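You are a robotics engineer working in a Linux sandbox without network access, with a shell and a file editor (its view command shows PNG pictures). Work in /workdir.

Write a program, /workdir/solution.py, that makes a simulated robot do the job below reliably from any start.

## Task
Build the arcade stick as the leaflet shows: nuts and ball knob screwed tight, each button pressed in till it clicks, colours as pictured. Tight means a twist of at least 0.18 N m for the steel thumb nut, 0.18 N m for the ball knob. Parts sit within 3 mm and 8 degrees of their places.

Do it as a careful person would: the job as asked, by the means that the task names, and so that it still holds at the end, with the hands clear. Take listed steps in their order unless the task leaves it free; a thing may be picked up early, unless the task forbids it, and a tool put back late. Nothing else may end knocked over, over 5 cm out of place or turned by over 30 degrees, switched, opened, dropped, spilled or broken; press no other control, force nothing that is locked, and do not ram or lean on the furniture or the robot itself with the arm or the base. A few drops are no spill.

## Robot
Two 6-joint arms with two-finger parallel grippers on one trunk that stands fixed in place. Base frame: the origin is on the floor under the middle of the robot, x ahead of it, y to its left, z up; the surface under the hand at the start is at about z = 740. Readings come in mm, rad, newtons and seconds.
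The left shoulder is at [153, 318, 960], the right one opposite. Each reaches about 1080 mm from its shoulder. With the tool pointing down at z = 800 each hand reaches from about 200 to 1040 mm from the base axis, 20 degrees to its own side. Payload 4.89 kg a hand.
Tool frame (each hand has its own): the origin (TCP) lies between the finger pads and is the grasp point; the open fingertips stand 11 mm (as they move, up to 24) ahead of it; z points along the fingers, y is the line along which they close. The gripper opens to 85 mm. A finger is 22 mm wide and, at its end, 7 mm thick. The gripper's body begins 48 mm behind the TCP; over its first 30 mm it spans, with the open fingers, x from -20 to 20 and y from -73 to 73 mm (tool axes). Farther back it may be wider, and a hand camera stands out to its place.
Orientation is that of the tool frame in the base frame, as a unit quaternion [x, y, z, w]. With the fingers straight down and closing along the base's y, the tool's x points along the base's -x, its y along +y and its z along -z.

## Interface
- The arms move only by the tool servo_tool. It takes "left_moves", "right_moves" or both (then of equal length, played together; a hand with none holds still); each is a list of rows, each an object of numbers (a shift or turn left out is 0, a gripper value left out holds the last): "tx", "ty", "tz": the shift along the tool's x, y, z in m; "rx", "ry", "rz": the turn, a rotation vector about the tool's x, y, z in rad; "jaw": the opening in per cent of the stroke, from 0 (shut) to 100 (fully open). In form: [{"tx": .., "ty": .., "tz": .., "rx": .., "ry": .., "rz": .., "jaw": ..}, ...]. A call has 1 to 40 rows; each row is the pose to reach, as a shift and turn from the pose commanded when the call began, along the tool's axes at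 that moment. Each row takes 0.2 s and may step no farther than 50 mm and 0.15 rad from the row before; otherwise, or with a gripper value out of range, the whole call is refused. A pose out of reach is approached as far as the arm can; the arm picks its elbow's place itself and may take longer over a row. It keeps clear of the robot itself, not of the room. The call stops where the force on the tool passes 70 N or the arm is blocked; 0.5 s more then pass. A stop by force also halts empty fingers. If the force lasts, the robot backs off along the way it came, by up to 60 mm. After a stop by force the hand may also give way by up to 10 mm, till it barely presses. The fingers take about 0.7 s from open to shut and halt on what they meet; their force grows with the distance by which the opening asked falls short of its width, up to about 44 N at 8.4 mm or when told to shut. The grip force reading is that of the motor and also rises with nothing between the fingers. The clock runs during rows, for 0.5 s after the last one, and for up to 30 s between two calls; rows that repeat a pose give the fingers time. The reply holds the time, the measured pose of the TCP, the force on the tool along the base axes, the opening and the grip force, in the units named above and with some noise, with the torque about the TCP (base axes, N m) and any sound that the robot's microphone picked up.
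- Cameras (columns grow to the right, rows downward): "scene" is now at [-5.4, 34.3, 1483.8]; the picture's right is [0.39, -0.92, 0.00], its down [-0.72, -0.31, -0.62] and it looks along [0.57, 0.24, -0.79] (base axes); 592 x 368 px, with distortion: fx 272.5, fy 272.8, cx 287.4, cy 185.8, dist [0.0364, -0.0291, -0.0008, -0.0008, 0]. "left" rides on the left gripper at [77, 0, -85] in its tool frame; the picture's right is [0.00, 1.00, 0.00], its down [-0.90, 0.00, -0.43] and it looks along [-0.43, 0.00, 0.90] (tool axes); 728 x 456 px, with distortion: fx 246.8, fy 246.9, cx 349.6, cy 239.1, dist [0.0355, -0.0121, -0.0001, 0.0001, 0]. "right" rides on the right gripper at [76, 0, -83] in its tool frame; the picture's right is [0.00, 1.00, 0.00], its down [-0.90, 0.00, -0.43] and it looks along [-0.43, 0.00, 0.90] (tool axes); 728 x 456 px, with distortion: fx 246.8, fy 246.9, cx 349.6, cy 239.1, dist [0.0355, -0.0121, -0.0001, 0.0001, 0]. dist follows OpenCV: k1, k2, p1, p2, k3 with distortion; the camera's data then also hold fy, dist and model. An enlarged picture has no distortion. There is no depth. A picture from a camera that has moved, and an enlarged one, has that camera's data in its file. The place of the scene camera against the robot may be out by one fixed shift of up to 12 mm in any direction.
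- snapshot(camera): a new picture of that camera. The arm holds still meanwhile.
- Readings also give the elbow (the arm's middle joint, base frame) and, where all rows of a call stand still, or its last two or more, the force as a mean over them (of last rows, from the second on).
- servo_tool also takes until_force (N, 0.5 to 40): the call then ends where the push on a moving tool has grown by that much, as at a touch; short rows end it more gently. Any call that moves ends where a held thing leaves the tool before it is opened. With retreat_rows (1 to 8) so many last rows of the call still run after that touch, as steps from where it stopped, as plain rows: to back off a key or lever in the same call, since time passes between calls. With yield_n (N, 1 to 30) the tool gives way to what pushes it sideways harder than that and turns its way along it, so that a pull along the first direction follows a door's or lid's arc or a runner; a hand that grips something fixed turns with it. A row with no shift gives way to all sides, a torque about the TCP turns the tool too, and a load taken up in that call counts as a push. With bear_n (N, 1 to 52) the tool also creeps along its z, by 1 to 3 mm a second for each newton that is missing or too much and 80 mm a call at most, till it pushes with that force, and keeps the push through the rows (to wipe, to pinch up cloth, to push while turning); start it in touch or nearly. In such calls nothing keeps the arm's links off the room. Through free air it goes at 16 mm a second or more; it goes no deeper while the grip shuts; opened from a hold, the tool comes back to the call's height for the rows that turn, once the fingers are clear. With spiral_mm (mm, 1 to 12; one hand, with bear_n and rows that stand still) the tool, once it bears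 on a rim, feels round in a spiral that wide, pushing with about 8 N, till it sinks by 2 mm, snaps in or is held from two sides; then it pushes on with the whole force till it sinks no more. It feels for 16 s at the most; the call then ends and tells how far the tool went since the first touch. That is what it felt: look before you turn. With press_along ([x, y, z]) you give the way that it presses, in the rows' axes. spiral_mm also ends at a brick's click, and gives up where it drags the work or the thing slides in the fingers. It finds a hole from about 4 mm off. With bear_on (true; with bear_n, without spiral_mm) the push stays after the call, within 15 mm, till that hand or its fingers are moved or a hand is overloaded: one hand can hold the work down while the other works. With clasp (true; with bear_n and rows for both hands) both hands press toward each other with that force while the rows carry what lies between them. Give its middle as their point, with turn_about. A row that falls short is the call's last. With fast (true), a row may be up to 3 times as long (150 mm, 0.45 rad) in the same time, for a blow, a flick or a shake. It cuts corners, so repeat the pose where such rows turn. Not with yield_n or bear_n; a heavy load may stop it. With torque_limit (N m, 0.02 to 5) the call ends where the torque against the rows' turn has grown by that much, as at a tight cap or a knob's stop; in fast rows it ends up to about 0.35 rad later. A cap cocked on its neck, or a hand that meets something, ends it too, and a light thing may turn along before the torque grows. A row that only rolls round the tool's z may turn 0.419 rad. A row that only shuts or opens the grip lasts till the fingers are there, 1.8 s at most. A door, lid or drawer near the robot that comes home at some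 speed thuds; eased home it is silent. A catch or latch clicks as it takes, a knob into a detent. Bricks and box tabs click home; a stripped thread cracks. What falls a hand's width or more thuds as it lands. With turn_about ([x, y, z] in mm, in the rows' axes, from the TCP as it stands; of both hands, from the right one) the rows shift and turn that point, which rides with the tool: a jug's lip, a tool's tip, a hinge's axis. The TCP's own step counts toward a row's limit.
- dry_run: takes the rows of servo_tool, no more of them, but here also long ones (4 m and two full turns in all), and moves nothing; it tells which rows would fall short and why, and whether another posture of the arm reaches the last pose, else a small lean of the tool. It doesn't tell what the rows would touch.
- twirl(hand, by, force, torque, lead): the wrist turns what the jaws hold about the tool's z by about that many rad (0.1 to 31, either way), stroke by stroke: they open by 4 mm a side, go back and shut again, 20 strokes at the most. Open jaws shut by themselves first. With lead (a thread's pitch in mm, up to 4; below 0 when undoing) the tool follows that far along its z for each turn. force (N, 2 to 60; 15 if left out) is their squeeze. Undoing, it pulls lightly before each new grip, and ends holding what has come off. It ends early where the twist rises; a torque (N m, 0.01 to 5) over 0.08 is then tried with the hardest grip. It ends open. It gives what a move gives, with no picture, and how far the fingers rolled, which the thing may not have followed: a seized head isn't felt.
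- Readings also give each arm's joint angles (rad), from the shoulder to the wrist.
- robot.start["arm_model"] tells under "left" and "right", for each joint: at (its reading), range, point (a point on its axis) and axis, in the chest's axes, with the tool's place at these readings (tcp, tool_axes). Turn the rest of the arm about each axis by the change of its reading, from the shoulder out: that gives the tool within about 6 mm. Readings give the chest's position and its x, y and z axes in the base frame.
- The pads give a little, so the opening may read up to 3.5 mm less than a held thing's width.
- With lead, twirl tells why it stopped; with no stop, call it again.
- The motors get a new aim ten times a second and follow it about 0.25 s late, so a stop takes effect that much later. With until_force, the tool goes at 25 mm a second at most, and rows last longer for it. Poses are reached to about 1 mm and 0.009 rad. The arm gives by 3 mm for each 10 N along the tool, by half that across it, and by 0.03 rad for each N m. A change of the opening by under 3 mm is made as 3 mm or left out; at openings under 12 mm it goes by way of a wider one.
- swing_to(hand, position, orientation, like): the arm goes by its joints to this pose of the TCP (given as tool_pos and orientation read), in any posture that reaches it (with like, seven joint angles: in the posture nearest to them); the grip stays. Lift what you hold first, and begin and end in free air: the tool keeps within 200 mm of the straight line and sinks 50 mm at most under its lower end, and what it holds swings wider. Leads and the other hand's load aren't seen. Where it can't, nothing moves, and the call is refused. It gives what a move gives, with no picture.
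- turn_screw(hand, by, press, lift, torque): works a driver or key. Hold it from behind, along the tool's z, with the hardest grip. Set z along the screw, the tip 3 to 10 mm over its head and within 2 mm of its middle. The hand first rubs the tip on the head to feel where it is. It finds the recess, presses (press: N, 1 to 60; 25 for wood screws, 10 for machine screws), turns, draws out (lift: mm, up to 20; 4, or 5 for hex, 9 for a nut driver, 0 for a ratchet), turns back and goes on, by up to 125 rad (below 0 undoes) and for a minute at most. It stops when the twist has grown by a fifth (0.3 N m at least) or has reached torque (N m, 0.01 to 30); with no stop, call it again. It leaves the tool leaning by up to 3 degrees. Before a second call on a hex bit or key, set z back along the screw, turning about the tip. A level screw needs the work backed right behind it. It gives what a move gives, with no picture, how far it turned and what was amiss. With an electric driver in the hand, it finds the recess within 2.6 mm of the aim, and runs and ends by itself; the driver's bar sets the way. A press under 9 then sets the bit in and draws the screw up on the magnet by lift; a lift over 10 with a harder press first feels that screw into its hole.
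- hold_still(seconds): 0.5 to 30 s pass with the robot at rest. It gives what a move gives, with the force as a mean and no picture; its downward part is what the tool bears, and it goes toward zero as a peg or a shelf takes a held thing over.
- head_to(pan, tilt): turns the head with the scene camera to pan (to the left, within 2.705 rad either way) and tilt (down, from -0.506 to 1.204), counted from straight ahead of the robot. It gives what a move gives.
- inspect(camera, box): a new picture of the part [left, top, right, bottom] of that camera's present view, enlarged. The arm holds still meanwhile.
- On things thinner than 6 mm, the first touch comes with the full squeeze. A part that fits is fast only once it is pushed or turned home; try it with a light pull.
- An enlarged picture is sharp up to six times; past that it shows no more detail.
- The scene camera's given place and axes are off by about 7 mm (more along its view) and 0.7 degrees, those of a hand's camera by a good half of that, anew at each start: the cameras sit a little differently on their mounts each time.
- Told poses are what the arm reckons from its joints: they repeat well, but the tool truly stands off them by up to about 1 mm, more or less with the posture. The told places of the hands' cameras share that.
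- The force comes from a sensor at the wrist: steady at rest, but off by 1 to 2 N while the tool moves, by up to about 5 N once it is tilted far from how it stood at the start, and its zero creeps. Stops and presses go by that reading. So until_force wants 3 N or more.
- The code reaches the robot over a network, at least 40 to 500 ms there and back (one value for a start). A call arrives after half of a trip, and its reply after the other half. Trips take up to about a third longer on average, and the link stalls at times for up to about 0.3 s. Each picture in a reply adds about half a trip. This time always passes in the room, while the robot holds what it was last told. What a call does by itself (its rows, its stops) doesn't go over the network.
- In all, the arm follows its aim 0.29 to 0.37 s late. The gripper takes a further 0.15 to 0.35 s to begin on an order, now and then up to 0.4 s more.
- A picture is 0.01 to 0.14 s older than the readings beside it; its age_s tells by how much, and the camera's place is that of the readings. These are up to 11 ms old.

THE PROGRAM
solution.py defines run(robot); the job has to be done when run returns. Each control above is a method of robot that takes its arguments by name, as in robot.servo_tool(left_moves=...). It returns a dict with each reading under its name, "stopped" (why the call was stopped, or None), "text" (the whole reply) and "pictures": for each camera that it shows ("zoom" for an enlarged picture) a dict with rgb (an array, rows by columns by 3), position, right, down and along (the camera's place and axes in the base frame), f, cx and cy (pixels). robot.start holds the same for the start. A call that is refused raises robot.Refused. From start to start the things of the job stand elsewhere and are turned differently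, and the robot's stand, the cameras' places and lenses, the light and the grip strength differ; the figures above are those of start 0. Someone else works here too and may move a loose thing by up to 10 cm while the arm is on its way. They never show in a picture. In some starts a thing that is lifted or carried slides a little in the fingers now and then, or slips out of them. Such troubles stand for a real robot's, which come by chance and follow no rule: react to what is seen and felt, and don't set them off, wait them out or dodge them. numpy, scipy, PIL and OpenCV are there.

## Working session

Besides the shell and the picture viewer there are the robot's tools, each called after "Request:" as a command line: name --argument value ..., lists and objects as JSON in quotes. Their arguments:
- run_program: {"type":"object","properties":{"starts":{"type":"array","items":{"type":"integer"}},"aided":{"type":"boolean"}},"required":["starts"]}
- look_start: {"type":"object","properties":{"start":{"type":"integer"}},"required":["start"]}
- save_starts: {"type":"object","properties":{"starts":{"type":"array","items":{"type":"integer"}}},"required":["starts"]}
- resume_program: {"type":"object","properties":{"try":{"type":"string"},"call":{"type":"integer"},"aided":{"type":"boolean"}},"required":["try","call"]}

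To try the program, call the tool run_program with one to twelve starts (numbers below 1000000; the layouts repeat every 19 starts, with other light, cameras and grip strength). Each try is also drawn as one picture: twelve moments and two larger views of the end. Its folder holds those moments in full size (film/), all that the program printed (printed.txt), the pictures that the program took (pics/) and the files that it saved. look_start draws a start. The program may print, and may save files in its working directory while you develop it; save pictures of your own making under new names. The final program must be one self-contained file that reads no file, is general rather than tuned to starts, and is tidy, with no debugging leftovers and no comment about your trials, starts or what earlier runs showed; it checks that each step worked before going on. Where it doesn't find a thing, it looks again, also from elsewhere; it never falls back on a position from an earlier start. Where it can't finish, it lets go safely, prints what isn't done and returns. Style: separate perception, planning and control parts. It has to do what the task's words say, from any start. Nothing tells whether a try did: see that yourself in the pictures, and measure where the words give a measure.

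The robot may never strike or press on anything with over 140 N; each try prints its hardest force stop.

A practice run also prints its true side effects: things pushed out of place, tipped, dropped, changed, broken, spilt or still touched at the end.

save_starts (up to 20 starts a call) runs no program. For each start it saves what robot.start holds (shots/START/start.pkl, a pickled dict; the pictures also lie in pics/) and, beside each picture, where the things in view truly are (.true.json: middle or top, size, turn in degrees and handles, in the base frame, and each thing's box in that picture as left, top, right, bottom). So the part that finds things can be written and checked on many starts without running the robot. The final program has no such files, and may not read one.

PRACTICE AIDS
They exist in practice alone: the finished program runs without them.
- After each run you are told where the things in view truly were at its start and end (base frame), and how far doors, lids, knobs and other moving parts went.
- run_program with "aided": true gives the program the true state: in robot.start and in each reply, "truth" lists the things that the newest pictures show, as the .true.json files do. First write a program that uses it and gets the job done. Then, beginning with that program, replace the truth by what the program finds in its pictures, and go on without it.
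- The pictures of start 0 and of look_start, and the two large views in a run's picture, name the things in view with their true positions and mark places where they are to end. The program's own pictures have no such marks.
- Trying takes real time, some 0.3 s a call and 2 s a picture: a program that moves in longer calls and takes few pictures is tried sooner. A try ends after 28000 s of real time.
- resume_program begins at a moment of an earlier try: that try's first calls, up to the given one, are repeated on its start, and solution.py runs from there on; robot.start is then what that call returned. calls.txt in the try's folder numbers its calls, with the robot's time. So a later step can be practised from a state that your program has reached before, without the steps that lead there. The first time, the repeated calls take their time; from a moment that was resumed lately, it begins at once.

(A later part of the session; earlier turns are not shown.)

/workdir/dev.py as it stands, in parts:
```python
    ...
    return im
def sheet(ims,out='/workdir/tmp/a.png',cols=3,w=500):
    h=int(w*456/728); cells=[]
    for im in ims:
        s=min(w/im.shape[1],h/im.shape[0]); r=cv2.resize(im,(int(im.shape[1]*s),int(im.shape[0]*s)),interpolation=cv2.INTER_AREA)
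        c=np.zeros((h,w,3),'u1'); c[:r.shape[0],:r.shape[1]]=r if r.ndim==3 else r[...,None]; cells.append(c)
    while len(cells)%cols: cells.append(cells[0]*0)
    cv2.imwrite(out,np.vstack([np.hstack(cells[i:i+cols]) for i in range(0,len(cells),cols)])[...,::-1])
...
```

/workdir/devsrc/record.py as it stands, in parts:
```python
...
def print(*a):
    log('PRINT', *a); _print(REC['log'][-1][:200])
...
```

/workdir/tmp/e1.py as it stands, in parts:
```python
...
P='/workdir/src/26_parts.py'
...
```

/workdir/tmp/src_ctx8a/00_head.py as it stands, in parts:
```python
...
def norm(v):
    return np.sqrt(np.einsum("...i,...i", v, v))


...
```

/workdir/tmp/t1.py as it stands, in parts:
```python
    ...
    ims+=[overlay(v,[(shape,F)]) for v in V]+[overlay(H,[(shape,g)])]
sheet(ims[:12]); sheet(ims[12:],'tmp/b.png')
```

Request:
run_program --starts '[1012,1013,1014,1015,1016,1017,1018,1019,1020,1021,1022,1023]' --aided false

```text
start 1012: the program ran to its end; ended at 1274 s after 491 calls; force stops 0; side effects: none; picture: runs/022_start1012/film.png
truly, at the start (base frame, mm): arcade stick case middle [459.0, 297.0, 782.0], turned -97.0 degrees; lever unit middle [631.0, 499.0, 788.0], turned -90.0 degrees; shaft sleeve middle [656.0, 725.0, 755.0], turned -55.0 degrees; dust washer middle [571.0, 569.0, 765.0], turned -90.0 degrees; steel thumb nut middle [541.0, 708.0, 747.0], turned 112.0 degrees; steel thumb nut middle [670.0, 576.0, 759.0], turned 59.0 degrees; ball knob middle [715.0, 714.0, 756.0], turned -129.0 degrees; blue arcade button middle [396.0, -87.0, 754.0], turned 94.0 degrees; red arcade button middle [474.0, 22.0, 766.0], turned 147.0 degrees; yellow arcade button middle [648.0, 37.0, 766.0], turned -153.0 degrees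; green arcade button middle [457.0, 99.0, 766.0], turned -111.0 degrees; green arcade button middle [717.0, 47.0, 766.0], turned 121.0 degrees; yellow arcade button middle [643.0, -22.0, 766.0], turned -87.0 degrees; red arcade button middle [634.0, 102.0, 766.0], turned -23.0 degrees; blue arcade button middle [589.0, -142.0, 754.0], turned -14.0 degrees; small white button middle [558.0, 24.0, 766.0], turned -93.0 degrees
truly, at the end (base frame, mm): arcade stick case middle [459.0, 297.0, 782.0], turned -97.0 degrees; lever unit middle [463.0, 389.0, 807.0], turned -97.0 degrees; shaft sleeve middle [462.0, 389.0, 818.0], turned 17.0 degrees; dust washer middle [462.0, 389.0, 805.0], turned -75.0 degrees; steel thumb nut middle [509.0, 383.0, 814.0], turned -135.0 degrees; steel thumb nut middle [417.0, 394.0, 808.0], turned 146.0 degrees; ball knob middle [460.0, 389.0, 849.0], turned 31.0 degrees; blue arcade button middle [462.0, 300.0, 794.0], turned 142.0 degrees; red arcade button middle [469.0, 258.0, 794.0], turned 164.0 degrees; yellow arcade button middle [465.0, 217.0, 794.0], turned -153.0 degrees; green arcade button middle [454.0, 177.0, 793.0], turned -97.0 degrees; green arcade button middle [417.0, 310.0, 791.0], turned 76.0 degrees; yellow arcade button middle [424.0, 267.0, 792.0], turned 34.0 degrees; red arcade button middle [420.0, 227.0, 791.0], turned 5.0 degrees; blue arcade button middle [409.0, 187.0, 791.0], turned -26.0 degrees; small white button middle [514.0, 211.0, 797.0], turned -78.0 degrees
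The arcade stick is built.

start 1013: the program ran to its end; ended at 1560 s after 632 calls; force stops 0; side effects: none; picture: runs/022_start1013/film.png
truly, at the start (base frame, mm): arcade stick case middle [579.0, 401.0, 780.0], turned 163.0 degrees; lever unit middle [823.0, 394.0, 788.0], turned 9.0 degrees; shaft sleeve middle [665.0, 585.0, 767.0], turned -79.0 degrees; dust washer middle [721.0, 669.0, 765.0], turned -90.0 degrees; steel thumb nut middle [835.0, 723.0, 759.0], turned -114.0 degrees; steel thumb nut middle [656.0, 623.0, 759.0], turned -82.0 degrees; ball knob middle [716.0, 827.0, 756.0], turned -24.0 degrees; blue arcade button middle [851.0, 80.0, 766.0], turned 28.0 degrees; red arcade button middle [662.0, 63.0, 766.0], turned 77.0 degrees; yellow arcade button middle [567.0, 164.0, 756.0], turned -98.0 degrees; green arcade button middle [823.0, 201.0, 766.0], turned -101.0 degrees; green arcade button middle [629.0, 159.0, 766.0], turned -67.0 degrees; yellow arcade button middle [789.0, -44.0, 754.0], turned -14.0 degrees; red arcade button middle [678.0, -4.0, 766.0], turned 92.0 degrees; blue arcade button middle [751.0, 75.0, 766.0], turned 97.0 degrees; small white button middle [575.0, 40.0, 753.0], turned 78.0 degrees
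truly, at the end (base frame, mm): arcade stick case middle [580.0, 401.0, 780.0], turned 163.0 degrees; lever unit middle [667.0, 380.0, 810.0], turned -17.0 degrees; shaft sleeve middle [667.0, 380.0, 821.0], turned -123.0 degrees; dust washer middle [668.0, 380.0, 807.0], turned -75.0 degrees; steel thumb nut middle [654.0, 336.0, 813.0], turned -103.0 degrees; steel thumb nut middle [681.0, 424.0, 814.0], turned -45.0 degrees; ball knob middle [665.0, 380.0, 851.0], turned -107.0 degrees; blue arcade button middle [582.0, 396.0, 792.0], turned 43.0 degrees; red arcade button middle [539.0, 397.0, 790.0], turned 108.0 degrees; yellow arcade button middle [556.0, 439.0, 791.0], turned -97.0 degrees; green arcade button middle [599.0, 439.0, 793.0], turned -170.0 degrees; green arcade button middle [462.0, 426.0, 786.0], turned -38.0 degrees; yellow arcade button middle [500.0, 408.0, 788.0], turned -89.0 degrees; red arcade button middle [517.0, 451.0, 789.0], turned -147.0 degrees; blue arcade button middle [479.0, 469.0, 787.0], turned 127.0 degrees; small white button middle [446.0, 372.0, 785.0], turned 110.0 degrees
thumb nut: it has left the fingers
The arcade stick is built.

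start 1014: the program ran to its end; ended at 1420 s after 533 calls; force stops 0; side effects: none; picture: runs/022_start1014/film.png
truly, at the start (base frame, mm): arcade stick case middle [611.0, 394.0, 785.0], turned -90.0 degrees; lever unit middle [765.0, 684.0, 788.0], turned 167.0 degrees; shaft sleeve middle [638.0, 727.0, 767.0], turned 96.0 degrees; dust washer middle [621.0, 669.0, 765.0], turned -90.0 degrees; steel thumb nut middle [738.0, 476.0, 759.0], turned -65.0 degrees; steel thumb nut middle [470.0, 539.0, 747.0], turned -51.0 degrees; ball knob middle [469.0, 722.0, 756.0], turned -157.0 degrees; blue arcade button middle [789.0, 101.0, 766.0], turned -111.0 degrees; red arcade button middle [431.0, 69.0, 754.0], turned 4.0 degrees; yellow arcade button middle [700.0, 30.0, 766.0], turned -70.0 degrees; green arcade button middle [674.0, 191.0, 766.0], turned -33.0 degrees; green arcade button middle [595.0, 57.0, 766.0], turned -116.0 degrees; yellow arcade button middle [515.0, 205.0, 766.0], turned 142.0 degrees; red arcade button middle [456.0, 132.0, 754.0], turned -24.0 degrees; blue arcade button middle [496.0, -40.0, 756.0], turned 0.0 degrees; small white button middle [769.0, 3.0, 766.0], turned -21.0 degrees
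truly, at the end (base frame, mm): arcade stick case middle [611.0, 394.0, 785.0], turned -90.0 degrees; lever unit middle [606.0, 486.0, 810.0], turned -90.0 degrees; shaft sleeve middle [607.0, 486.0, 821.0], turned -118.0 degrees; dust washer middle [606.0, 486.0, 807.0], turned -75.0 degrees; steel thumb nut middle [652.0, 486.0, 813.0], turned -23.0 degrees; steel thumb nut middle [560.0, 486.0, 813.0], turned -176.0 degrees; ball knob middle [606.0, 486.0, 852.0], turned -94.0 degrees; blue arcade button middle [615.0, 398.0, 797.0], turned -83.0 degrees; red arcade button middle [582.0, 320.0, 797.0], turned -26.0 degrees; yellow arcade button middle [581.0, 361.0, 797.0], turned 66.0 degrees; green arcade button middle [622.0, 275.0, 797.0], turned -18.0 degrees; green arcade button middle [569.0, 402.0, 797.0], turned -142.0 degrees; yellow arcade button middle [628.0, 316.0, 797.0], turned 156.0 degrees; red arcade button middle [627.0, 357.0, 797.0], turned 3.0 degrees; blue arcade button middle [576.0, 279.0, 797.0], turned -35.0 degrees; small white button middle [678.0, 316.0, 797.0], turned -5.0 degrees
The arcade stick is built.

start 1015: the program ran to its end; ended at 1645 s after 635 calls; force stops 0; side effects: none; picture: runs/022_start1015/film.png
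truly, at the start (base frame, mm): arcade stick case middle [761.0, 344.0, 785.0], turned -90.0 degrees; lever unit middle [930.0, 603.0, 788.0], turned -95.0 degrees; shaft sleeve middle [889.0, 761.0, 755.0], turned 75.0 degrees; dust washer middle [771.0, 619.0, 765.0], turned -90.0 degrees; steel thumb nut middle [873.0, 728.0, 759.0], turned -117.0 degrees; steel thumb nut middle [898.0, 419.0, 759.0], turned 125.0 degrees; ball knob middle [777.0, 805.0, 756.0], turned -74.0 degrees; blue arcade button middle [617.0, 91.0, 754.0], turned -119.0 degrees; red arcade button middle [910.0, 45.0, 766.0], turned 151.0 degrees; yellow arcade button middle [671.0, 122.0, 766.0], turned -176.0 degrees; green arcade button middle [867.0, -37.0, 766.0], turned -80.0 degrees; green arcade button middle [613.0, 331.0, 756.0], turned -88.0 degrees; yellow arcade button middle [748.0, -79.0, 754.0], turned -61.0 degrees; red arcade button middle [698.0, 170.0, 766.0], turned -91.0 degrees; blue arcade button middle [616.0, 261.0, 759.0], turned -112.0 degrees; small white button middle [781.0, 179.0, 766.0], turned 175.0 degrees
truly, at the end (base frame, mm): arcade stick case middle [761.0, 344.0, 785.0], turned -90.0 degrees; lever unit middle [757.0, 436.0, 810.0], turned 90.0 degrees; shaft sleeve middle [757.0, 436.0, 821.0], turned -110.0 degrees; dust washer middle [757.0, 436.0, 807.0], turned -74.0 degrees; steel thumb nut middle [802.0, 436.0, 813.0], turned 0.0 degrees; steel thumb nut middle [710.0, 436.0, 813.0], turned 57.0 degrees; ball knob middle [757.0, 436.0, 852.0], turned 107.0 degrees; blue arcade button middle [765.0, 348.0, 797.0], turned -102.0 degrees; red arcade button middle [732.0, 270.0, 797.0], turned -95.0 degrees; yellow arcade button middle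 [778.0, 266.0, 797.0], turned -145.0 degrees; green arcade button middle [719.0, 352.0, 797.0], turned -88.0 degrees; green arcade button middle [772.0, 225.0, 797.0], turned -178.0 degrees; yellow arcade button middle [731.0, 311.0, 797.0], turned -2.0 degrees; red arcade button middle [778.0, 307.0, 797.0], turned -77.0 degrees; blue arcade button middle [726.0, 229.0, 797.0], turned 108.0 degrees; small white button middle [828.0, 225.0, 797.0], turned 37.0 degrees
lever unit: it has left the fingers
dust washer: it did not go into its place
green button: the fingers did not close on it as they should
The arcade stick is built.

start 1016: the program ran to its end; ended at 1250 s after 517 calls; force stops 0; side effects: none; picture: runs/022_start1016/film.png
truly, at the start (base frame, mm): arcade stick case middle [711.0, 394.0, 785.0], turned -90.0 degrees; lever unit middle [564.0, 371.0, 776.0], turned 8.0 degrees; shaft sleeve middle [634.0, 630.0, 767.0], turned -119.0 degrees; dust washer middle [721.0, 669.0, 765.0], turned -90.0 degrees; steel thumb nut middle [876.0, 736.0, 759.0], turned -95.0 degrees; steel thumb nut middle [554.0, 712.0, 747.0], turned 92.0 degrees; ball knob middle [826.0, 700.0, 768.0], turned -2.0 degrees; blue arcade button middle [568.0, 185.0, 754.0], turned -29.0 degrees; red arcade button middle [569.0, -3.0, 756.0], turned 57.0 degrees; yellow arcade button middle [554.0, 52.0, 754.0], turned -19.0 degrees; green arcade button middle [757.0, -27.0, 754.0], turned -3.0 degrees; green arcade button middle [841.0, 310.0, 766.0], turned -15.0 degrees; yellow arcade button middle [618.0, 115.0, 766.0], turned 2.0 degrees; red arcade button middle [817.0, 33.0, 766.0], turned 60.0 degrees; blue arcade button middle [907.0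, 39.0, 754.0], turned -24.0 degrees; small white button middle [727.0, 122.0, 766.0], turned 120.0 degrees
truly, at the end (base frame, mm): arcade stick case middle [711.0, 394.0, 785.0], turned -90.0 degrees; lever unit middle [706.0, 486.0, 810.0], turned 90.0 degrees; shaft sleeve middle [706.0, 486.0, 821.0], turned -73.0 degrees; dust washer middle [705.0, 486.0, 807.0], turned -75.0 degrees; steel thumb nut middle [660.0, 486.0, 813.0], turned -88.0 degrees; steel thumb nut middle [752.0, 486.0, 813.0], turned 119.0 degrees; ball knob middle [706.0, 486.0, 852.0], turned 177.0 degrees; blue arcade button middle [715.0, 398.0, 797.0], turned -11.0 degrees; red arcade button middle [681.0, 320.0, 797.0], turned -81.0 degrees; yellow arcade button middle [681.0, 361.0, 797.0], turned 72.0 degrees; green arcade button middle [669.0, 402.0, 797.0], turned -68.0 degrees; green arcade button middle [722.0, 275.0, 797.0], turned -60.0 degrees; yellow arcade button middle [727.0, 316.0, 797.0], turned 4.0 degrees; red arcade button middle [727.0, 357.0, 797.0], turned 18.0 degrees; blue arcade button middle [676.0, 279.0, 797.0], turned -162.0 degrees; small white button middle [777.0, 357.0, 797.0], turned 159.0 degrees
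The arcade stick is built.

start 1017: the program ran to its end; ended at 1597 s after 694 calls; force stops 0; side effects: none; picture: runs/022_start1017/film.png
truly, at the start (base frame, mm): arcade stick case middle [625.0, 457.0, 782.0], turned -48.0 degrees; lever unit middle [807.0, 895.0, 776.0], turned -105.0 degrees; shaft sleeve middle [918.0, 746.0, 767.0], turned 38.0 degrees; dust washer middle [771.0, 719.0, 765.0], turned -90.0 degrees; steel thumb nut middle [894.0, 601.0, 759.0], turned 175.0 degrees; steel thumb nut middle [926.0, 837.0, 759.0], turned 169.0 degrees; ball knob middle [594.0, 667.0, 756.0], turned 98.0 degrees; blue arcade button middle [616.0, 139.0, 759.0], turned -148.0 degrees; red arcade button middle [942.0, 27.0, 754.0], turned -78.0 degrees; yellow arcade button middle [626.0, 65.0, 754.0], turned -59.0 degrees; green arcade button middle [887.0, 329.0, 766.0], turned 60.0 degrees; green arcade button middle [678.0, 241.0, 766.0], turned 61.0 degrees; yellow arcade button middle [749.0, 206.0, 766.0], turned 21.0 degrees; red arcade button middle [613.0, 240.0, 754.0], turned 44.0 degrees; blue arcade button middle [893.0, 389.0, 766.0], turned -57.0 degrees; small white button middle [933.0, 194.0, 766.0], turned 44.0 degrees
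truly, at the end (base frame, mm): arcade stick case middle [624.0, 458.0, 782.0], turned -48.0 degrees; lever unit middle [557.0, 523.0, 802.0], turned 132.0 degrees; shaft sleeve middle [557.0, 523.0, 813.0], turned -80.0 degrees; dust washer middle [557.0, 524.0, 800.0], turned -60.0 degrees; steel thumb nut middle [523.0, 492.0, 804.0], turned 169.0 degrees; ball knob middle [555.0, 524.0, 844.0], turned 131.0 degrees; blue arcade button middle [674.0, 349.0, 798.0], turned 116.0 degrees; red arcade button middle [651.0, 383.0, 796.0], turned 140.0 degrees; yellow arcade button middle [624.0, 413.0, 794.0], turned 89.0 degrees; green arcade button middle [587.0, 436.0, 792.0], turned -35.0 degrees; green arcade button middle [711.0, 377.0, 799.0], turned 73.0 degrees; yellow arcade button middle [688.0, 411.0, 798.0], turned 22.0 degrees; red arcade button middle [660.0, 441.0, 796.0], turned 45.0 degrees; blue arcade button middle [624.0, 464.0, 793.0], turned -42.0 degrees; small white button middle [752.0, 414.0, 801.0], turned -60.0 degrees; small white button middle [725.0, 445.0, 799.0], turned -171.0 degrees
yellow button: the fingers did not close on it as they should
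yellow button: it is not as it was seen
yellow button: the fingers did not close on it as they should
The arcade stick is built.

start 1018: the program ran to its end; ended at 1482 s after 544 calls; force stops 0; side effects: none; picture: runs/022_start1018/film.png
truly, at the start (base frame, mm): arcade stick case middle [661.0, 444.0, 785.0], turned -90.0 degrees; lever unit middle [555.0, 713.0, 788.0], turned 101.0 degrees; dust washer middle [671.0, 719.0, 765.0], turned -90.0 degrees; steel thumb nut middle [515.0, 640.0, 747.0], turned -43.0 degrees; steel thumb nut middle [566.0, 804.0, 759.0], turned -61.0 degrees; ball knob middle [590.0, 898.0, 756.0], turned -48.0 degrees; blue arcade button middle [858.0, 95.0, 754.0], turned -51.0 degrees; red arcade button middle [746.0, 177.0, 766.0], turned 101.0 degrees; yellow arcade button middle [745.0, 5.0, 754.0], turned -173.0 degrees; green arcade button middle [524.0, 278.0, 754.0], turned 98.0 degrees; green arcade button middle [522.0, 389.0, 759.0], turned 127.0 degrees; yellow arcade button middle [509.0, 132.0, 756.0], turned 80.0 degrees; red arcade button middle [675.0, 98.0, 766.0], turned -90.0 degrees; blue arcade button middle [621.0, 240.0, 766.0], turned 49.0 degrees; small white button middle [685.0, 204.0, 766.0], turned 165.0 degrees; small white button middle [636.0, 22.0, 754.0], turned -175.0 degrees
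truly, at the end (base frame, mm): arcade stick case middle [662.0, 444.0, 785.0], turned -90.0 degrees; lever unit middle [657.0, 537.0, 810.0], turned 90.0 degrees; dust washer middle [657.0, 537.0, 807.0], turned -75.0 degrees; steel thumb nut middle [611.0, 536.0, 813.0], turned 73.0 degrees; steel thumb nut middle [703.0, 536.0, 813.0], turned -24.0 degrees; ball knob middle [657.0, 537.0, 852.0], turned 156.0 degrees; blue arcade button middle [626.0, 329.0, 797.0], turned -66.0 degrees; red arcade button middle [632.0, 370.0, 797.0], turned 83.0 degrees; yellow arcade button middle [678.0, 366.0, 797.0], turned -173.0 degrees; green arcade button middle [620.0, 452.0, 797.0], turned -111.0 degrees; green arcade button middle [672.0, 325.0, 797.0], turned 55.0 degrees; yellow arcade button middle [632.0, 411.0, 797.0], turned 18.0 degrees; red arcade button middle [678.0, 407.0, 797.0], turned -107.0 degrees; blue arcade button middle [666.0, 448.0, 797.0], turned 81.0 degrees; small white button middle [728.0, 407.0, 797.0], turned -165.0 degrees; small white button middle [728.0, 366.0, 797.0], turned -145.0 degrees
The arcade stick is built.

start 1019: the program ran to its end; ended at 1344 s after 545 calls; force stops 0; side effects: none; picture: runs/022_start1019/film.png
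truly, at the start (base frame, mm): arcade stick case middle [649.0, 345.0, 781.0], turned 29.0 degrees; lever unit middle [902.0, 776.0, 776.0], turned -167.0 degrees; shaft sleeve middle [843.0, 634.0, 767.0], turned 1.0 degrees; dust washer middle [771.0, 619.0, 765.0], turned -90.0 degrees; steel thumb nut middle [680.0, 560.0, 759.0], turned -22.0 degrees; steel thumb nut middle [898.0, 519.0, 759.0], turned -127.0 degrees; ball knob middle [642.0, 571.0, 768.0], turned -109.0 degrees; blue arcade button middle [802.0, -73.0, 754.0], turned 84.0 degrees; red arcade button middle [601.0, 136.0, 754.0], turned 38.0 degrees; yellow arcade button middle [700.0, 27.0, 766.0], turned 146.0 degrees; green arcade button middle [839.0, 6.0, 766.0], turned -166.0 degrees; green arcade button middle [958.0, 26.0, 754.0], turned 95.0 degrees; yellow arcade button middle [890.0, 279.0, 766.0], turned -19.0 degrees; red arcade button middle [784.0, 146.0, 766.0], turned -55.0 degrees; blue arcade button middle [619.0, -2.0, 756.0], turned 125.0 degrees; small white button middle [696.0, 159.0, 766.0], turned -169.0 degrees
truly, at the end (base frame, mm): arcade stick case middle [649.0, 345.0, 781.0], turned 28.0 degrees; lever unit middle [568.0, 297.0, 802.0], turned -152.0 degrees; shaft sleeve middle [568.0, 298.0, 813.0], turned -78.0 degrees; dust washer middle [568.0, 298.0, 799.0], turned -75.0 degrees; steel thumb nut middle [590.0, 257.0, 807.0], turned -156.0 degrees; steel thumb nut middle [547.0, 338.0, 804.0], turned 174.0 degrees; ball knob middle [566.0, 297.0, 844.0], turned -70.0 degrees; blue arcade button middle [642.0, 347.0, 793.0], turned 110.0 degrees; red arcade button middle [673.0, 377.0, 794.0], turned 24.0 degrees; yellow arcade button middle [709.0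, 396.0, 796.0], turned 144.0 degrees; green arcade button middle [748.0, 410.0, 799.0], turned 163.0 degrees; green arcade button middle [661.0, 304.0, 794.0], turned 39.0 degrees; yellow arcade button middle [691.0, 334.0, 795.0], turned -62.0 degrees; red arcade button middle [727.0, 354.0, 797.0], turned 96.0 degrees; blue arcade button middle [766.0, 368.0, 800.0], turned 158.0 degrees; small white button middle [649.0, 421.0, 793.0], turned -111.0 degrees
The arcade stick is built.

start 1020: the program ran to its end; ended at 1284 s after 524 calls; force stops 0; side effects: none; picture: runs/022_start1020/film.png
truly, at the start (base frame, mm): arcade stick case middle [711.0, 344.0, 785.0], turned -90.0 degrees; lever unit middle [617.0, 646.0, 788.0], turned 179.0 degrees; shaft sleeve middle [815.0, 683.0, 767.0], turned -71.0 degrees; dust washer middle [721.0, 619.0, 765.0], turned -90.0 degrees; steel thumb nut middle [813.0, 640.0, 759.0], turned 114.0 degrees; steel thumb nut middle [752.0, 754.0, 752.0], turned 34.0 degrees; ball knob middle [864.0, 585.0, 768.0], turned -92.0 degrees; blue arcade button middle [815.0, -2.0, 766.0], turned -174.0 degrees; red arcade button middle [568.0, 304.0, 754.0], turned -103.0 degrees; yellow arcade button middle [836.0, 285.0, 766.0], turned 83.0 degrees; green arcade button middle [597.0, -97.0, 754.0], turned -170.0 degrees; green arcade button middle [600.0, 27.0, 766.0], turned -180.0 degrees; yellow arcade button middle [843.0, 403.0, 766.0], turned -147.0 degrees; red arcade button middle [876.0, 33.0, 766.0], turned 92.0 degrees; blue arcade button middle [687.0, -88.0, 754.0], turned -47.0 degrees; small white button middle [847.0, 95.0, 766.0], turned 154.0 degrees
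truly, at the end (base frame, mm): arcade stick case middle [712.0, 344.0, 785.0], turned -90.0 degrees; lever unit middle [706.0, 436.0, 810.0], turned -90.0 degrees; shaft sleeve middle [706.0, 436.0, 821.0], turned 91.0 degrees; dust washer middle [706.0, 436.0, 807.0], turned -75.0 degrees; steel thumb nut middle [660.0, 436.0, 813.0], turned 112.0 degrees; steel thumb nut middle [752.0, 436.0, 813.0], turned -32.0 degrees; ball knob middle [706.0, 436.0, 852.0], turned -150.0 degrees; blue arcade button middle [716.0, 348.0, 797.0], turned -142.0 degrees; red arcade button middle [728.0, 307.0, 797.0], turned -133.0 degrees; yellow arcade button middle [728.0, 266.0, 797.0], turned 25.0 degrees; green arcade button middle [670.0, 352.0, 797.0], turned 163.0 degrees; green arcade button middle [722.0, 225.0, 797.0], turned -165.0 degrees; yellow arcade button middle [682.0, 311.0, 797.0], turned -39.0 degrees; red arcade button middle [682.0, 270.0, 797.0], turned 120.0 degrees; blue arcade button middle [676.0, 229.0, 797.0], turned -48.0 degrees; small white button middle [778.0, 266.0, 797.0], turned 169.0 degrees
The arcade stick is built.

start 1021: the program ran to its end; ended at 1289 s after 514 calls; force stops 0; side effects: none; picture: runs/022_start1021/film.png
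truly, at the start (base frame, mm): arcade stick case middle [509.0, 312.0, 782.0], turned -32.0 degrees; lever unit middle [681.0, 499.0, 788.0], turned -90.0 degrees; shaft sleeve middle [669.0, 684.0, 767.0], turned 51.0 degrees; dust washer middle [621.0, 569.0, 765.0], turned -90.0 degrees; steel thumb nut middle [780.0, 651.0, 759.0], turned 123.0 degrees; steel thumb nut middle [748.0, 576.0, 759.0], turned 13.0 degrees; ball knob middle [377.0, 520.0, 756.0], turned -167.0 degrees; blue arcade button middle [459.0, -12.0, 756.0], turned -66.0 degrees; red arcade button middle [649.0, -156.0, 754.0], turned 162.0 degrees; yellow arcade button middle [466.0, -78.0, 754.0], turned -107.0 degrees; green arcade button middle [459.0, 93.0, 756.0], turned -103.0 degrees; green arcade button middle [653.0, 67.0, 766.0], turned 75.0 degrees; yellow arcade button middle [821.0, -53.0, 754.0], turned 81.0 degrees; red arcade button middle [627.0, -82.0, 766.0], turned 137.0 degrees; blue arcade button middle [788.0, -102.0, 766.0], turned -161.0 degrees; small white button middle [728.0, 363.0, 766.0], turned 178.0 degrees
truly, at the end (base frame, mm): arcade stick case middle [508.0, 312.0, 782.0], turned -32.0 degrees; lever unit middle [426.0, 357.0, 803.0], turned -32.0 degrees; shaft sleeve middle [425.0, 357.0, 813.0], turned -130.0 degrees; dust washer middle [425.0, 357.0, 800.0], turned -165.0 degrees; steel thumb nut middle [450.0, 396.0, 807.0], turned -156.0 degrees; steel thumb nut middle [402.0, 318.0, 805.0], turned 24.0 degrees; ball knob middle [424.0, 357.0, 844.0], turned 144.0 degrees; blue arcade button middle [586.0, 220.0, 798.0], turned -79.0 degrees; red arcade button middle [547.0, 306.0, 796.0], turned 116.0 degrees; yellow arcade button middle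 [582.0, 284.0, 797.0], turned -108.0 degrees; green arcade button middle [478.0, 281.0, 792.0], turned 117.0 degrees; green arcade button middle [614.0, 257.0, 799.0], turned 88.0 degrees; yellow arcade button middle [520.0, 269.0, 794.0], turned 64.0 degrees; red arcade button middle [554.0, 247.0, 796.0], turned -90.0 degrees; blue arcade button middle [506.0, 317.0, 793.0], turned -133.0 degrees; small white button middle [574.0, 348.0, 797.0], turned -105.0 degrees
thumb nut: it is not as it was seen
The arcade stick is built.

start 1022: the program ran to its end; ended at 1498 s after 598 calls; force stops 0; side effects: none; picture: runs/022_start1022/film.png
truly, at the start (base frame, mm): arcade stick case middle [542.0, 405.0, 779.0], turned 176.0 degrees; lever unit middle [563.0, 590.0, 782.0], turned -126.0 degrees; shaft sleeve middle [843.0, 689.0, 767.0], turned 93.0 degrees; dust washer middle [721.0, 569.0, 765.0], turned -90.0 degrees; steel thumb nut middle [842.0, 350.0, 759.0], turned -97.0 degrees; steel thumb nut middle [719.0, 394.0, 759.0], turned -63.0 degrees; ball knob middle [721.0, 711.0, 756.0], turned 169.0 degrees; blue arcade button middle [687.0, 186.0, 766.0], turned 20.0 degrees; red arcade button middle [692.0, 80.0, 766.0], turned -88.0 degrees; yellow arcade button middle [874.0, -136.0, 754.0], turned -86.0 degrees; green arcade button middle [649.0, -155.0, 754.0], turned -35.0 degrees; green arcade button middle [827.0, 120.0, 766.0], turned -35.0 degrees; yellow arcade button middle [576.0, -45.0, 754.0], turned -14.0 degrees; red arcade button middle [555.0, 64.0, 754.0], turned 164.0 degrees; blue arcade button middle [566.0, 128.0, 759.0], turned -141.0 degrees; small white button middle [541.0, 220.0, 754.0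], turned -151.0 degrees
truly, at the end (base frame, mm): arcade stick case middle [541.0, 405.0, 779.0], turned 176.0 degrees; lever unit middle [632.0, 404.0, 809.0], turned 176.0 degrees; shaft sleeve middle [631.0, 404.0, 819.0], turned 93.0 degrees; dust washer middle [632.0, 405.0, 806.0], turned -52.0 degrees; steel thumb nut middle [635.0, 450.0, 812.0], turned -39.0 degrees; steel thumb nut middle [629.0, 358.0, 812.0], turned -136.0 degrees; ball knob middle [630.0, 404.0, 850.0], turned -98.0 degrees; blue arcade button middle [544.0, 401.0, 791.0], turned 52.0 degrees; red arcade button middle [503.0, 392.0, 789.0], turned -72.0 degrees; yellow arcade button middle [510.0, 438.0, 789.0], turned 19.0 degrees; green arcade button middle [552.0, 447.0, 791.0], turned -64.0 degrees; green arcade button middle [421.0, 404.0, 785.0], turned 10.0 degrees; yellow arcade button middle [462.0, 395.0, 787.0], turned -29.0 degrees; red arcade button middle [469.0, 441.0, 787.0], turned -74.0 degrees; blue arcade button middle [429.0, 450.0, 785.0], turned 13.0 degrees; small white button middle [499.0, 342.0, 789.0], turned 58.0 degrees
ball knob: it has left the fingers
The arcade stick is built.

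start 1023: the program ran to its end; ended at 1405 s after 540 calls; force stops 0; side effects: none; picture: runs/022_start1023/film.png
truly, at the start (base frame, mm): arcade stick case middle [653.0, 338.0, 781.0], turned 167.0 degrees; lever unit middle [746.0, 735.0, 776.0], turned 3.0 degrees; shaft sleeve middle [822.0, 713.0, 755.0], turned -65.0 degrees; dust washer middle [771.0, 569.0, 765.0], turned -90.0 degrees; steel thumb nut middle [703.0, 616.0, 759.0], turned -125.0 degrees; steel thumb nut middle [648.0, 506.0, 759.0], turned -129.0 degrees; ball knob middle [876.0, 627.0, 768.0], turned -25.0 degrees; blue arcade button middle [696.0, 175.0, 766.0], turned 28.0 degrees; red arcade button middle [973.0, -11.0, 754.0], turned -77.0 degrees; yellow arcade button middle [837.0, -130.0, 754.0], turned -5.0 degrees; green arcade button middle [624.0, -41.0, 754.0], turned 35.0 degrees; green arcade button middle [858.0, 28.0, 766.0], turned 33.0 degrees; yellow arcade button middle [897.0, 290.0, 766.0], turned -177.0 degrees; red arcade button middle [807.0, 90.0, 766.0], turned 155.0 degrees; blue arcade button middle [877.0, -72.0, 766.0], turned 111.0 degrees; small white button middle [693.0, -25.0, 766.0], turned -60.0 degrees
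truly, at the end (base frame, mm): arcade stick case middle [653.0, 338.0, 781.0], turned 166.0 degrees; lever unit middle [743.0, 322.0, 810.0], turned -14.0 degrees; shaft sleeve middle [742.0, 322.0, 820.0], turned 29.0 degrees; dust washer middle [743.0, 321.0, 807.0], turned -134.0 degrees; steel thumb nut middle [732.0, 277.0, 813.0], turned 161.0 degrees; steel thumb nut middle [753.0, 366.0, 814.0], turned -84.0 degrees; ball knob middle [741.0, 322.0, 851.0], turned 32.0 degrees; blue arcade button middle [656.0, 333.0, 793.0], turned 42.0 degrees; red arcade button middle [588.0, 385.0, 791.0], turned 72.0 degrees; yellow arcade button middle [628.0, 375.0, 792.0], turned -52.0 degrees; green arcade button middle [670.0, 377.0, 794.0], turned 4.0 degrees; green arcade button middle [535.0, 356.0, 789.0], turned 12.0 degrees; yellow arcade button middle [573.0, 341.0, 790.0], turned -177.0 degrees; red arcade button middle [613.0, 331.0, 792.0], turned 170.0 degrees; blue arcade button middle [549.0, 400.0, 789.0], turned 110.0 degrees; small white button middle [562.0, 292.0, 790.0], turned -47.0 degrees
The arcade stick is built.
```

```bash
cd /workdir; ls runs/022_start1012 runs/022_start1012/film; head -c 1500 runs/022_start1012/calls.txt; cat runs/022_start1012/printed.txt; grep -n "^LEAFLET" -B12 -A16 solution.py
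```

```text
runs/022_start1012:
calls.txt
film
film.png
pics
printed.txt
solution.py

runs/022_start1012/film:
00_0s.png
01_25s.png
02_54s.png
03_83s.png
04_109s.png
05_203s.png
06_314s.png
07_516s.png
08_639s.png
09_879s.png
10_1081s.png
11_1274s.png
1 3.4 s servo_tool
2 4.4 s servo_tool
3 6.2 s servo_tool
4 6.3 s inspect
5 12.2 s servo_tool
6 12.3 s inspect
7 15.5 s servo_tool
8 15.7 s inspect
9 18.6 s servo_tool
10 18.7 s inspect
11 22.0 s servo_tool
12 22.2 s inspect
13 25.1 s servo_tool
14 25.3 s inspect
15 28.8 s servo_tool
16 29.0 s inspect
17 35.1 s servo_tool
18 36.9 s servo_tool
19 37.0 s inspect
20 40.3 s servo_tool
21 40.4 s inspect
22 44.1 s servo_tool
23 44.2 s inspect
24 46.5 s servo_tool
25 46.7 s inspect
26 49.7 s servo_tool
27 49.9 s inspect
28 54.1 s servo_tool
29 54.3 s inspect
30 57.8 s servo_tool
31 58.0 s inspect
32 62.9 s servo_tool
33 63.1 s inspect
34 68.0 s servo_tool
35 68.2 s inspect
36 70.8 s servo_tool
37 71.0 s inspect
38 74.4 s servo_tool
39 74.6 s inspect
40 77.2 s servo_tool
41 77.4 s inspect
42 79.3 s servo_tool
43 82.7 s servo_tool
44 84.1 s servo_tool
45 85.3 s servo_tool
46 88.0 s servo_tool
47 88.2 s inspect
48 88.5 s inspect
49 89.7 s servo_tool
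50 90.7 s servo_tool
51 91.7 s servo_tool
52 96.7 s servo_tool
53 98.1 s servo_tool
54 99.1 s servo_tool
55 99.3 s inspect
56 101.6 s servo_tool
57 101.8 s inspect
58 104.2 s servo_tool
59 104.4 s inspect
60 106.0 s servo_tool
61 109.4 s servo_tool
62 111.0 s servo_tool
63 112.2 s servo_tool
64 117.1 s servo_tool
65 117.3 s inspect
66 117.8 s inspect
67 118.9 s servo_tool
68 119.9 s servo_tool
69 120.9 s servo_tool
70 123.5 s servo_tool
71 124.9 s servo_tool
72 125.9 s servo_tool
73 126.9 s servo_tool
74 128.5 s servo_tool
75 130.1 s servo_tThe arcade stick is built.
348-    z: float
349-    entry: float
350-    caught: float
351-
352-    @property
353-    def frame(self):
354-        return pose((self.x, self.y, self.z))
355-
356-
357-STICK, WINDOW, STUD_HEIGHT, PLATE_TOP, BUTTON_SEAT = (-92.0, -5.0), 22.5, 17.0, 4.2, -20.0
358-STUDS = [(STICK[0], STICK[1] + side * LeverUnit.HOLE_PITCH) for side in (-1, 1)]
359-SHAFT_TOP = PLATE_TOP + LeverUnit.shaft.height
360:LEAFLET = ([Place(LEVER, *STICK, PLATE_TOP - LeverUnit.PLATE_TOP, 0, -25)]
361-           + [Place(NUT, *stud, PLATE_TOP, STUD_HEIGHT, STUD_HEIGHT - 3.5) for stud in STUDS]
362-           + [Place(SLEEVE, *STICK, PLATE_TOP, SHAFT_TOP, 15), Place(WASHER, *STICK, PLATE_TOP, SHAFT_TOP, 22),
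363-              Place(BALL, *STICK, PLATE_TOP + 29.5, SHAFT_TOP, SHAFT_TOP - 2.8)]
364-           + [Place(kind, x, y, BUTTON_SEAT, 0, -4) for kind, x, y in (
365-               (WHITE, 37, 66), (WHITE, 78, 66), (WHITE, 119, 66),
366-               (BLUE, -4, 4), (RED, 37, 16), (YELLOW, 78, 16), (GREEN, 119, 10),
367-               (GREEN, -8, -42), (YELLOW, 33, -30), (RED, 74, -30), (BLUE, 115, -36))])
368-HOLES = [(place.x, place.y, place.kind.shape.radius - 1.6) for place in LEAFLET if place.kind in BUTTONS]
369-CASE = Slab(150, 96, 49, [rectangle(148, 94, [0, 0, 0], 5), rectangle(WINDOW, WINDOW, [*STICK, 0], 3)]
370-            + [circle(r, [x, y, 0], 24) for x, y, r in HOLES])
371-STUD = Turned([(3, 0), (3, STUD_HEIGHT)], [(3, 0)])
372-BOARD = Board(148.5, 398.7, 12, [rectangle(148.5, 398.7, [0, 0, 0], 6)])
373-MAT = np.array([[-384.0, -585.0], [359.0, 564.0]])
374-SHEET = Slab(150, 210, 1, [rectangle(150, 210, [0, 0, 0], 6)])
375-SHEET_ON_FOOT = pose(rotation=turn(-60 * DEG * EY)) @ pose(SHEET.box[1, 0] * EX)
376-TABLE_Z, STAND_TOP = 740.0, 12.0
```

View /workdir/runs/022_start1015/film.png

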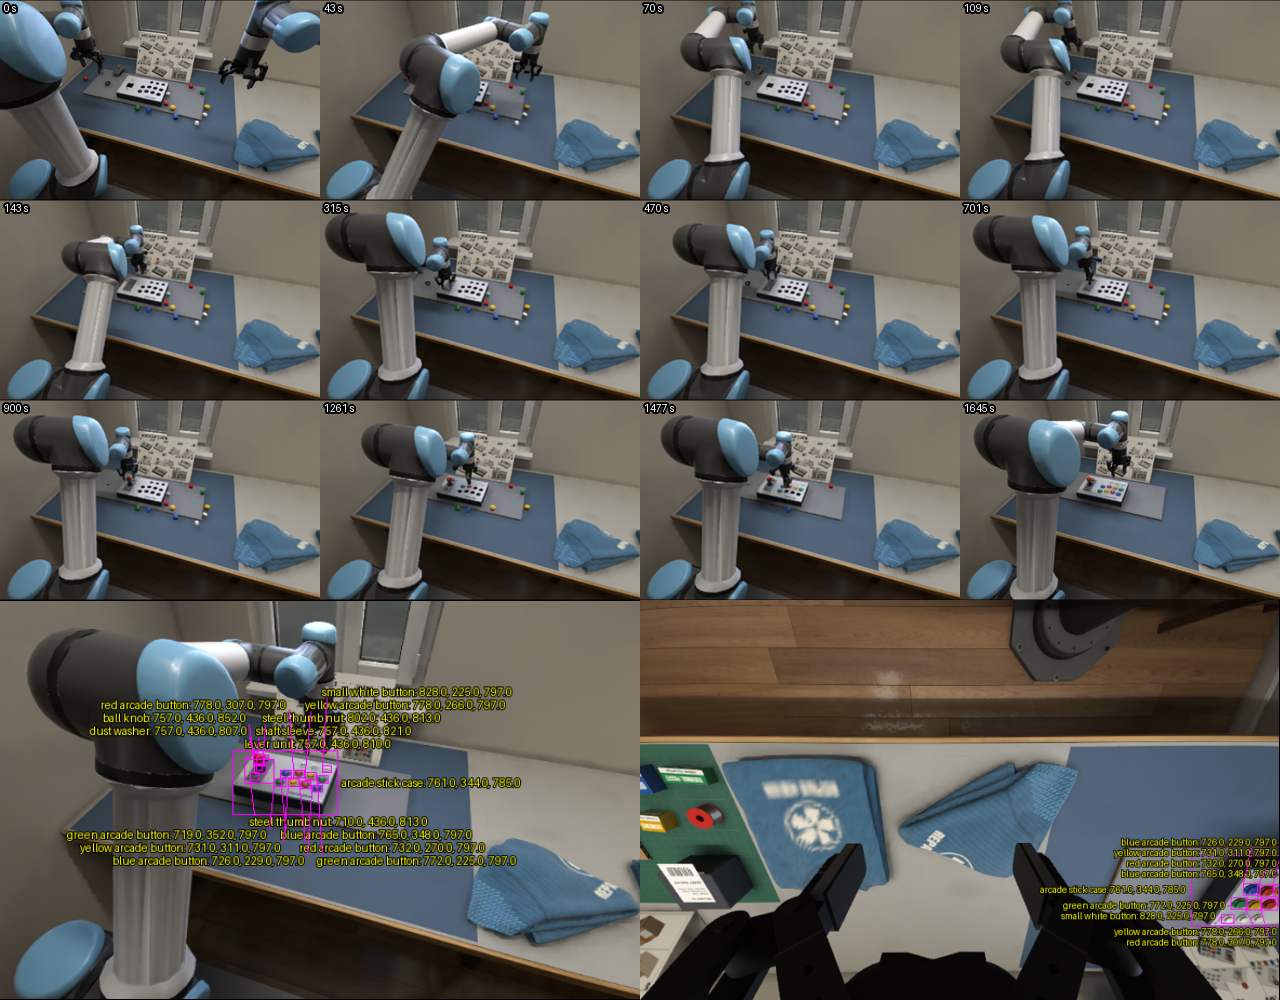

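```bash
cd /workdir && cat > tmp/check22.py <<'E'
import sys; sys.path.insert(0,'/workdir')
import numpy as np, solution as S
from scipy.spatial.transform import Rotation
from scipy.optimize import least_squares
# kind letters: L lever S sleeve D washer N nut K ball, B R Y G W buttons
D={1012:"459 297 782 -97;L463 389 807;S462 389 818;D462 389 805;N509 383 814;N417 394 808;K460 389 849;B462 300 794;R469 258 794;Y465 217 794;G454 177 793;G417 310 791;Y424 267 792;R420 227 791;B409 187 791;W514 211 797",
1013:"580 401 780 163;L667 380 810;S667 380 821;D668 380 807;N654 336 813;N681 424 814;K665 380 851;B582 396 792;R539 397 790;Y556 439 791;G599 439 793;G462 426 786;Y500 408 788;R517 451 789;B479 469 787;W446 372 785",
1014:"611 394 785 -90;L606 486 810;S607 486 821;D606 486 807;N652 486 813;N560 486 813;K606 486 852;B615 398 797;R582 320 797;Y581 361 797;G622 275 797;G569 402 797;Y628 316 797;R627 357 797;B576 279 797;W678 316 797",
1015:"761 344 785 -90;L757 436 810;S757 436 821;D757 436 807;N802 436 813;N710 436 813;K757 436 852;B765 348 797;R732 270 797;Y778 266 797;G719 352 797;G772 225 797;Y731 311 797;R778 307 797;B726 229 797;W828 225 797",
1016:"711 394 785 -90;L706 486 810;S706 486 821;D705 486 807;N660 486 813;N752 486 813;K706 486 852;B715 398 797;R681 320 797;Y681 361 797;G669 402 797;G722 275 797;Y727 316 797;R727 357 797;B676 279 797;W777 357 797",
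1017:"624 458 782 -48;L557 523 802;S557 523 813;D557 524 800;N523 492 804;K555 524 844;B674 349 798;R651 383 796;Y624 413 794;G587 436 792;G711 377 799;Y688 411 798;R660 441 796;B624 464 793;W752 414 801;W725 445 799",
1018:"662 444 785 -90;L657 537 810;D657 537 807;N611 536 813;N703 536 813;K657 537 852;B626 329 797;R632 370 797;Y678 366 797;G620 452 797;G672 325 797;Y632 411 797;R678 407 797;B666 448 797;W728 407 797;W728 366 797",
1019:"649 345 781 28;L568 297 802;S568 298 813;D568 298 799;N590 257 807;N547 338 804;K566 297 844;B642 347 793;R673 377 794;Y709 396 796;G748 410 799;G661 304 794;Y691 334 795;R727 354 797;B766 368 800;W649 421 793",
1020:"712 344 785 -90;L706 436 810;S706 436 821;D706 436 807;N660 436 813;N752 436 813;K706 436 852;B716 348 797;R728 307 797;Y728 266 797;G670 352 797;G722 225 797;Y682 311 797;R682 270 797;B676 229 797;W778 266 797",
1021:"508 312 782 -32;L426 357 803;S425 357 813;D425 357 800;N450 396 807;N402 318 805;K424 357 844;B586 220 798;R547 306 796;Y582 284 797;G478 281 792;G614 257 799;Y520 269 794;R554 247 796;B506 317 793;W574 348 797",
1022:"541 405 779 176;L632 404 809;S631 404 819;D632 405 806;N635 450 812;N629 358 812;K630 404 850;B544 401 791;R503 392 789;Y510 438 789;G552 447 791;G421 404 785;Y462 395 787;R469 441 787;B429 450 785;W499 342 789",
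1023:"653 338 781 166;L743 322 810;S742 322 820;D743 321 807;N732 277 813;N753 366 814;K741 322 851;B656 333 793;R588 385 791;Y628 375 792;G670 377 794;G535 356 789;Y573 341 790;R613 331 792;B549 400 789;W562 292 790"}
K=dict(L=S.LEVER,S=S.SLEEVE,D=S.WASHER,N=S.NUT,K=S.BALL,B=S.BLUE,R=S.RED,Y=S.YELLOW,G=S.GREEN,W=S.WHITE)
Z=dict(L=25,S=36,D=22,N=28,K=67,B=12,R=12,Y=12,G=12,W=12)
for s,t in D.items():
    it=t.split(';'); c=np.array(it[0].split(),float); P=[(x[0],np.array(x[1:].split(),float)) for x in it[1:]]
    def res(q):
        R=Rotation.from_euler('xyz',[q[3],q[4],q[5]+np.radians(c[3])]).as_matrix(); out=[]
        for k,p in P:
            l=(p-c[:3]-q[:3])@R
            out.append(min((l-[pl.x,pl.y,Z[k]] for pl in S.LEAFLET if pl.kind is K[k]),key=np.linalg.norm))
        return np.array(out)
    f=least_squares(lambda q:np.r_[res(q).ravel(),q[:3]*2],np.zeros(6)); e=np.linalg.norm(res(f.x),axis=1)
    print(s,'n',len(P),'worst %.1f mm (%s)'%(e.max(),P[e.argmax()][0]),'case tilt %.1f'%np.degrees(np.hypot(*f.x[3:5])))
E
python3 tmp/check22.py; ls runs/022_start1012/pics | head -30; ls runs/022_start1012/pics | wc -l
```

```text
1012 n 15 worst 1.2 mm (D) case tilt 3.6
1013 n 15 worst 1.1 mm (K) case tilt 3.1
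1014 n 15 worst 1.0 mm (S) case tilt 0.1
1015 n 15 worst 0.6 mm (D) case tilt 0.3
1016 n 15 worst 0.8 mm (D) case tilt 0.1
1017 n 15 worst 1.3 mm (D) case tilt 3.1
1018 n 15 worst 0.8 mm (D) case tilt 0.0
1019 n 15 worst 0.9 mm (D) case tilt 3.2
1020 n 15 worst 0.4 mm (G) case tilt 0.2
1021 n 15 worst 1.4 mm (D) case tilt 2.8
1022 n 15 worst 1.1 mm (D) case tilt 3.0
1023 n 15 worst 1.1 mm (N) case tilt 2.2
000_left.json
000_left.png
000_right.json
000_right.png
000_scene.json
000_scene.png
005_zoom.json
005_zoom.png
008_zoom.json
008_zoom.png
010_zoom.json
010_zoom.png
013_zoom.json
013_zoom.png
015_zoom.json
015_zoom.png
018_zoom.json
018_zoom.png
020_zoom.json
020_zoom.png
024_zoom.json
024_zoom.png
027_zoom.json
027_zoom.png
029_zoom.json
029_zoom.png
032_zoom.json
032_zoom.png
034_zoom.json
034_zoom.png
188
```

```bash
cd /workdir && python3 - <<'E'
import cv2,glob,numpy as np
A=[];B=[]
for s in range(1012,1024):
    z=sorted(glob.glob(f'runs/022_start{s}/pics/*_zoom.png'),key=lambda p:int(p.split('/')[-1].split('_')[0]))
    im=cv2.imread(z[7]); h,w=im.shape[:2]
    a=cv2.resize(im,(480,300),interpolation=cv2.INTER_AREA); cv2.putText(a,str(s),(5,20),0,0.7,(0,255,255),2); A.append(a)
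    f=sorted(glob.glob(f'runs/022_start{s}/film/*.png'))[-1]; im=cv2.imread(f); B.append(im)
print(h,w,B[0].shape)
cv2.imwrite('tmp/a.png',np.vstack([np.hstack(A[i:i+3]) for i in range(0,12,3)]))
B=[cv2.resize(b,(592,368)) for b in B]
cv2.imwrite('tmp/b.png',np.vstack([np.hstack(B[i:i+3]) for i in range(0,12,3)]))
E
```

```text
453 728 (400, 640, 3)
```

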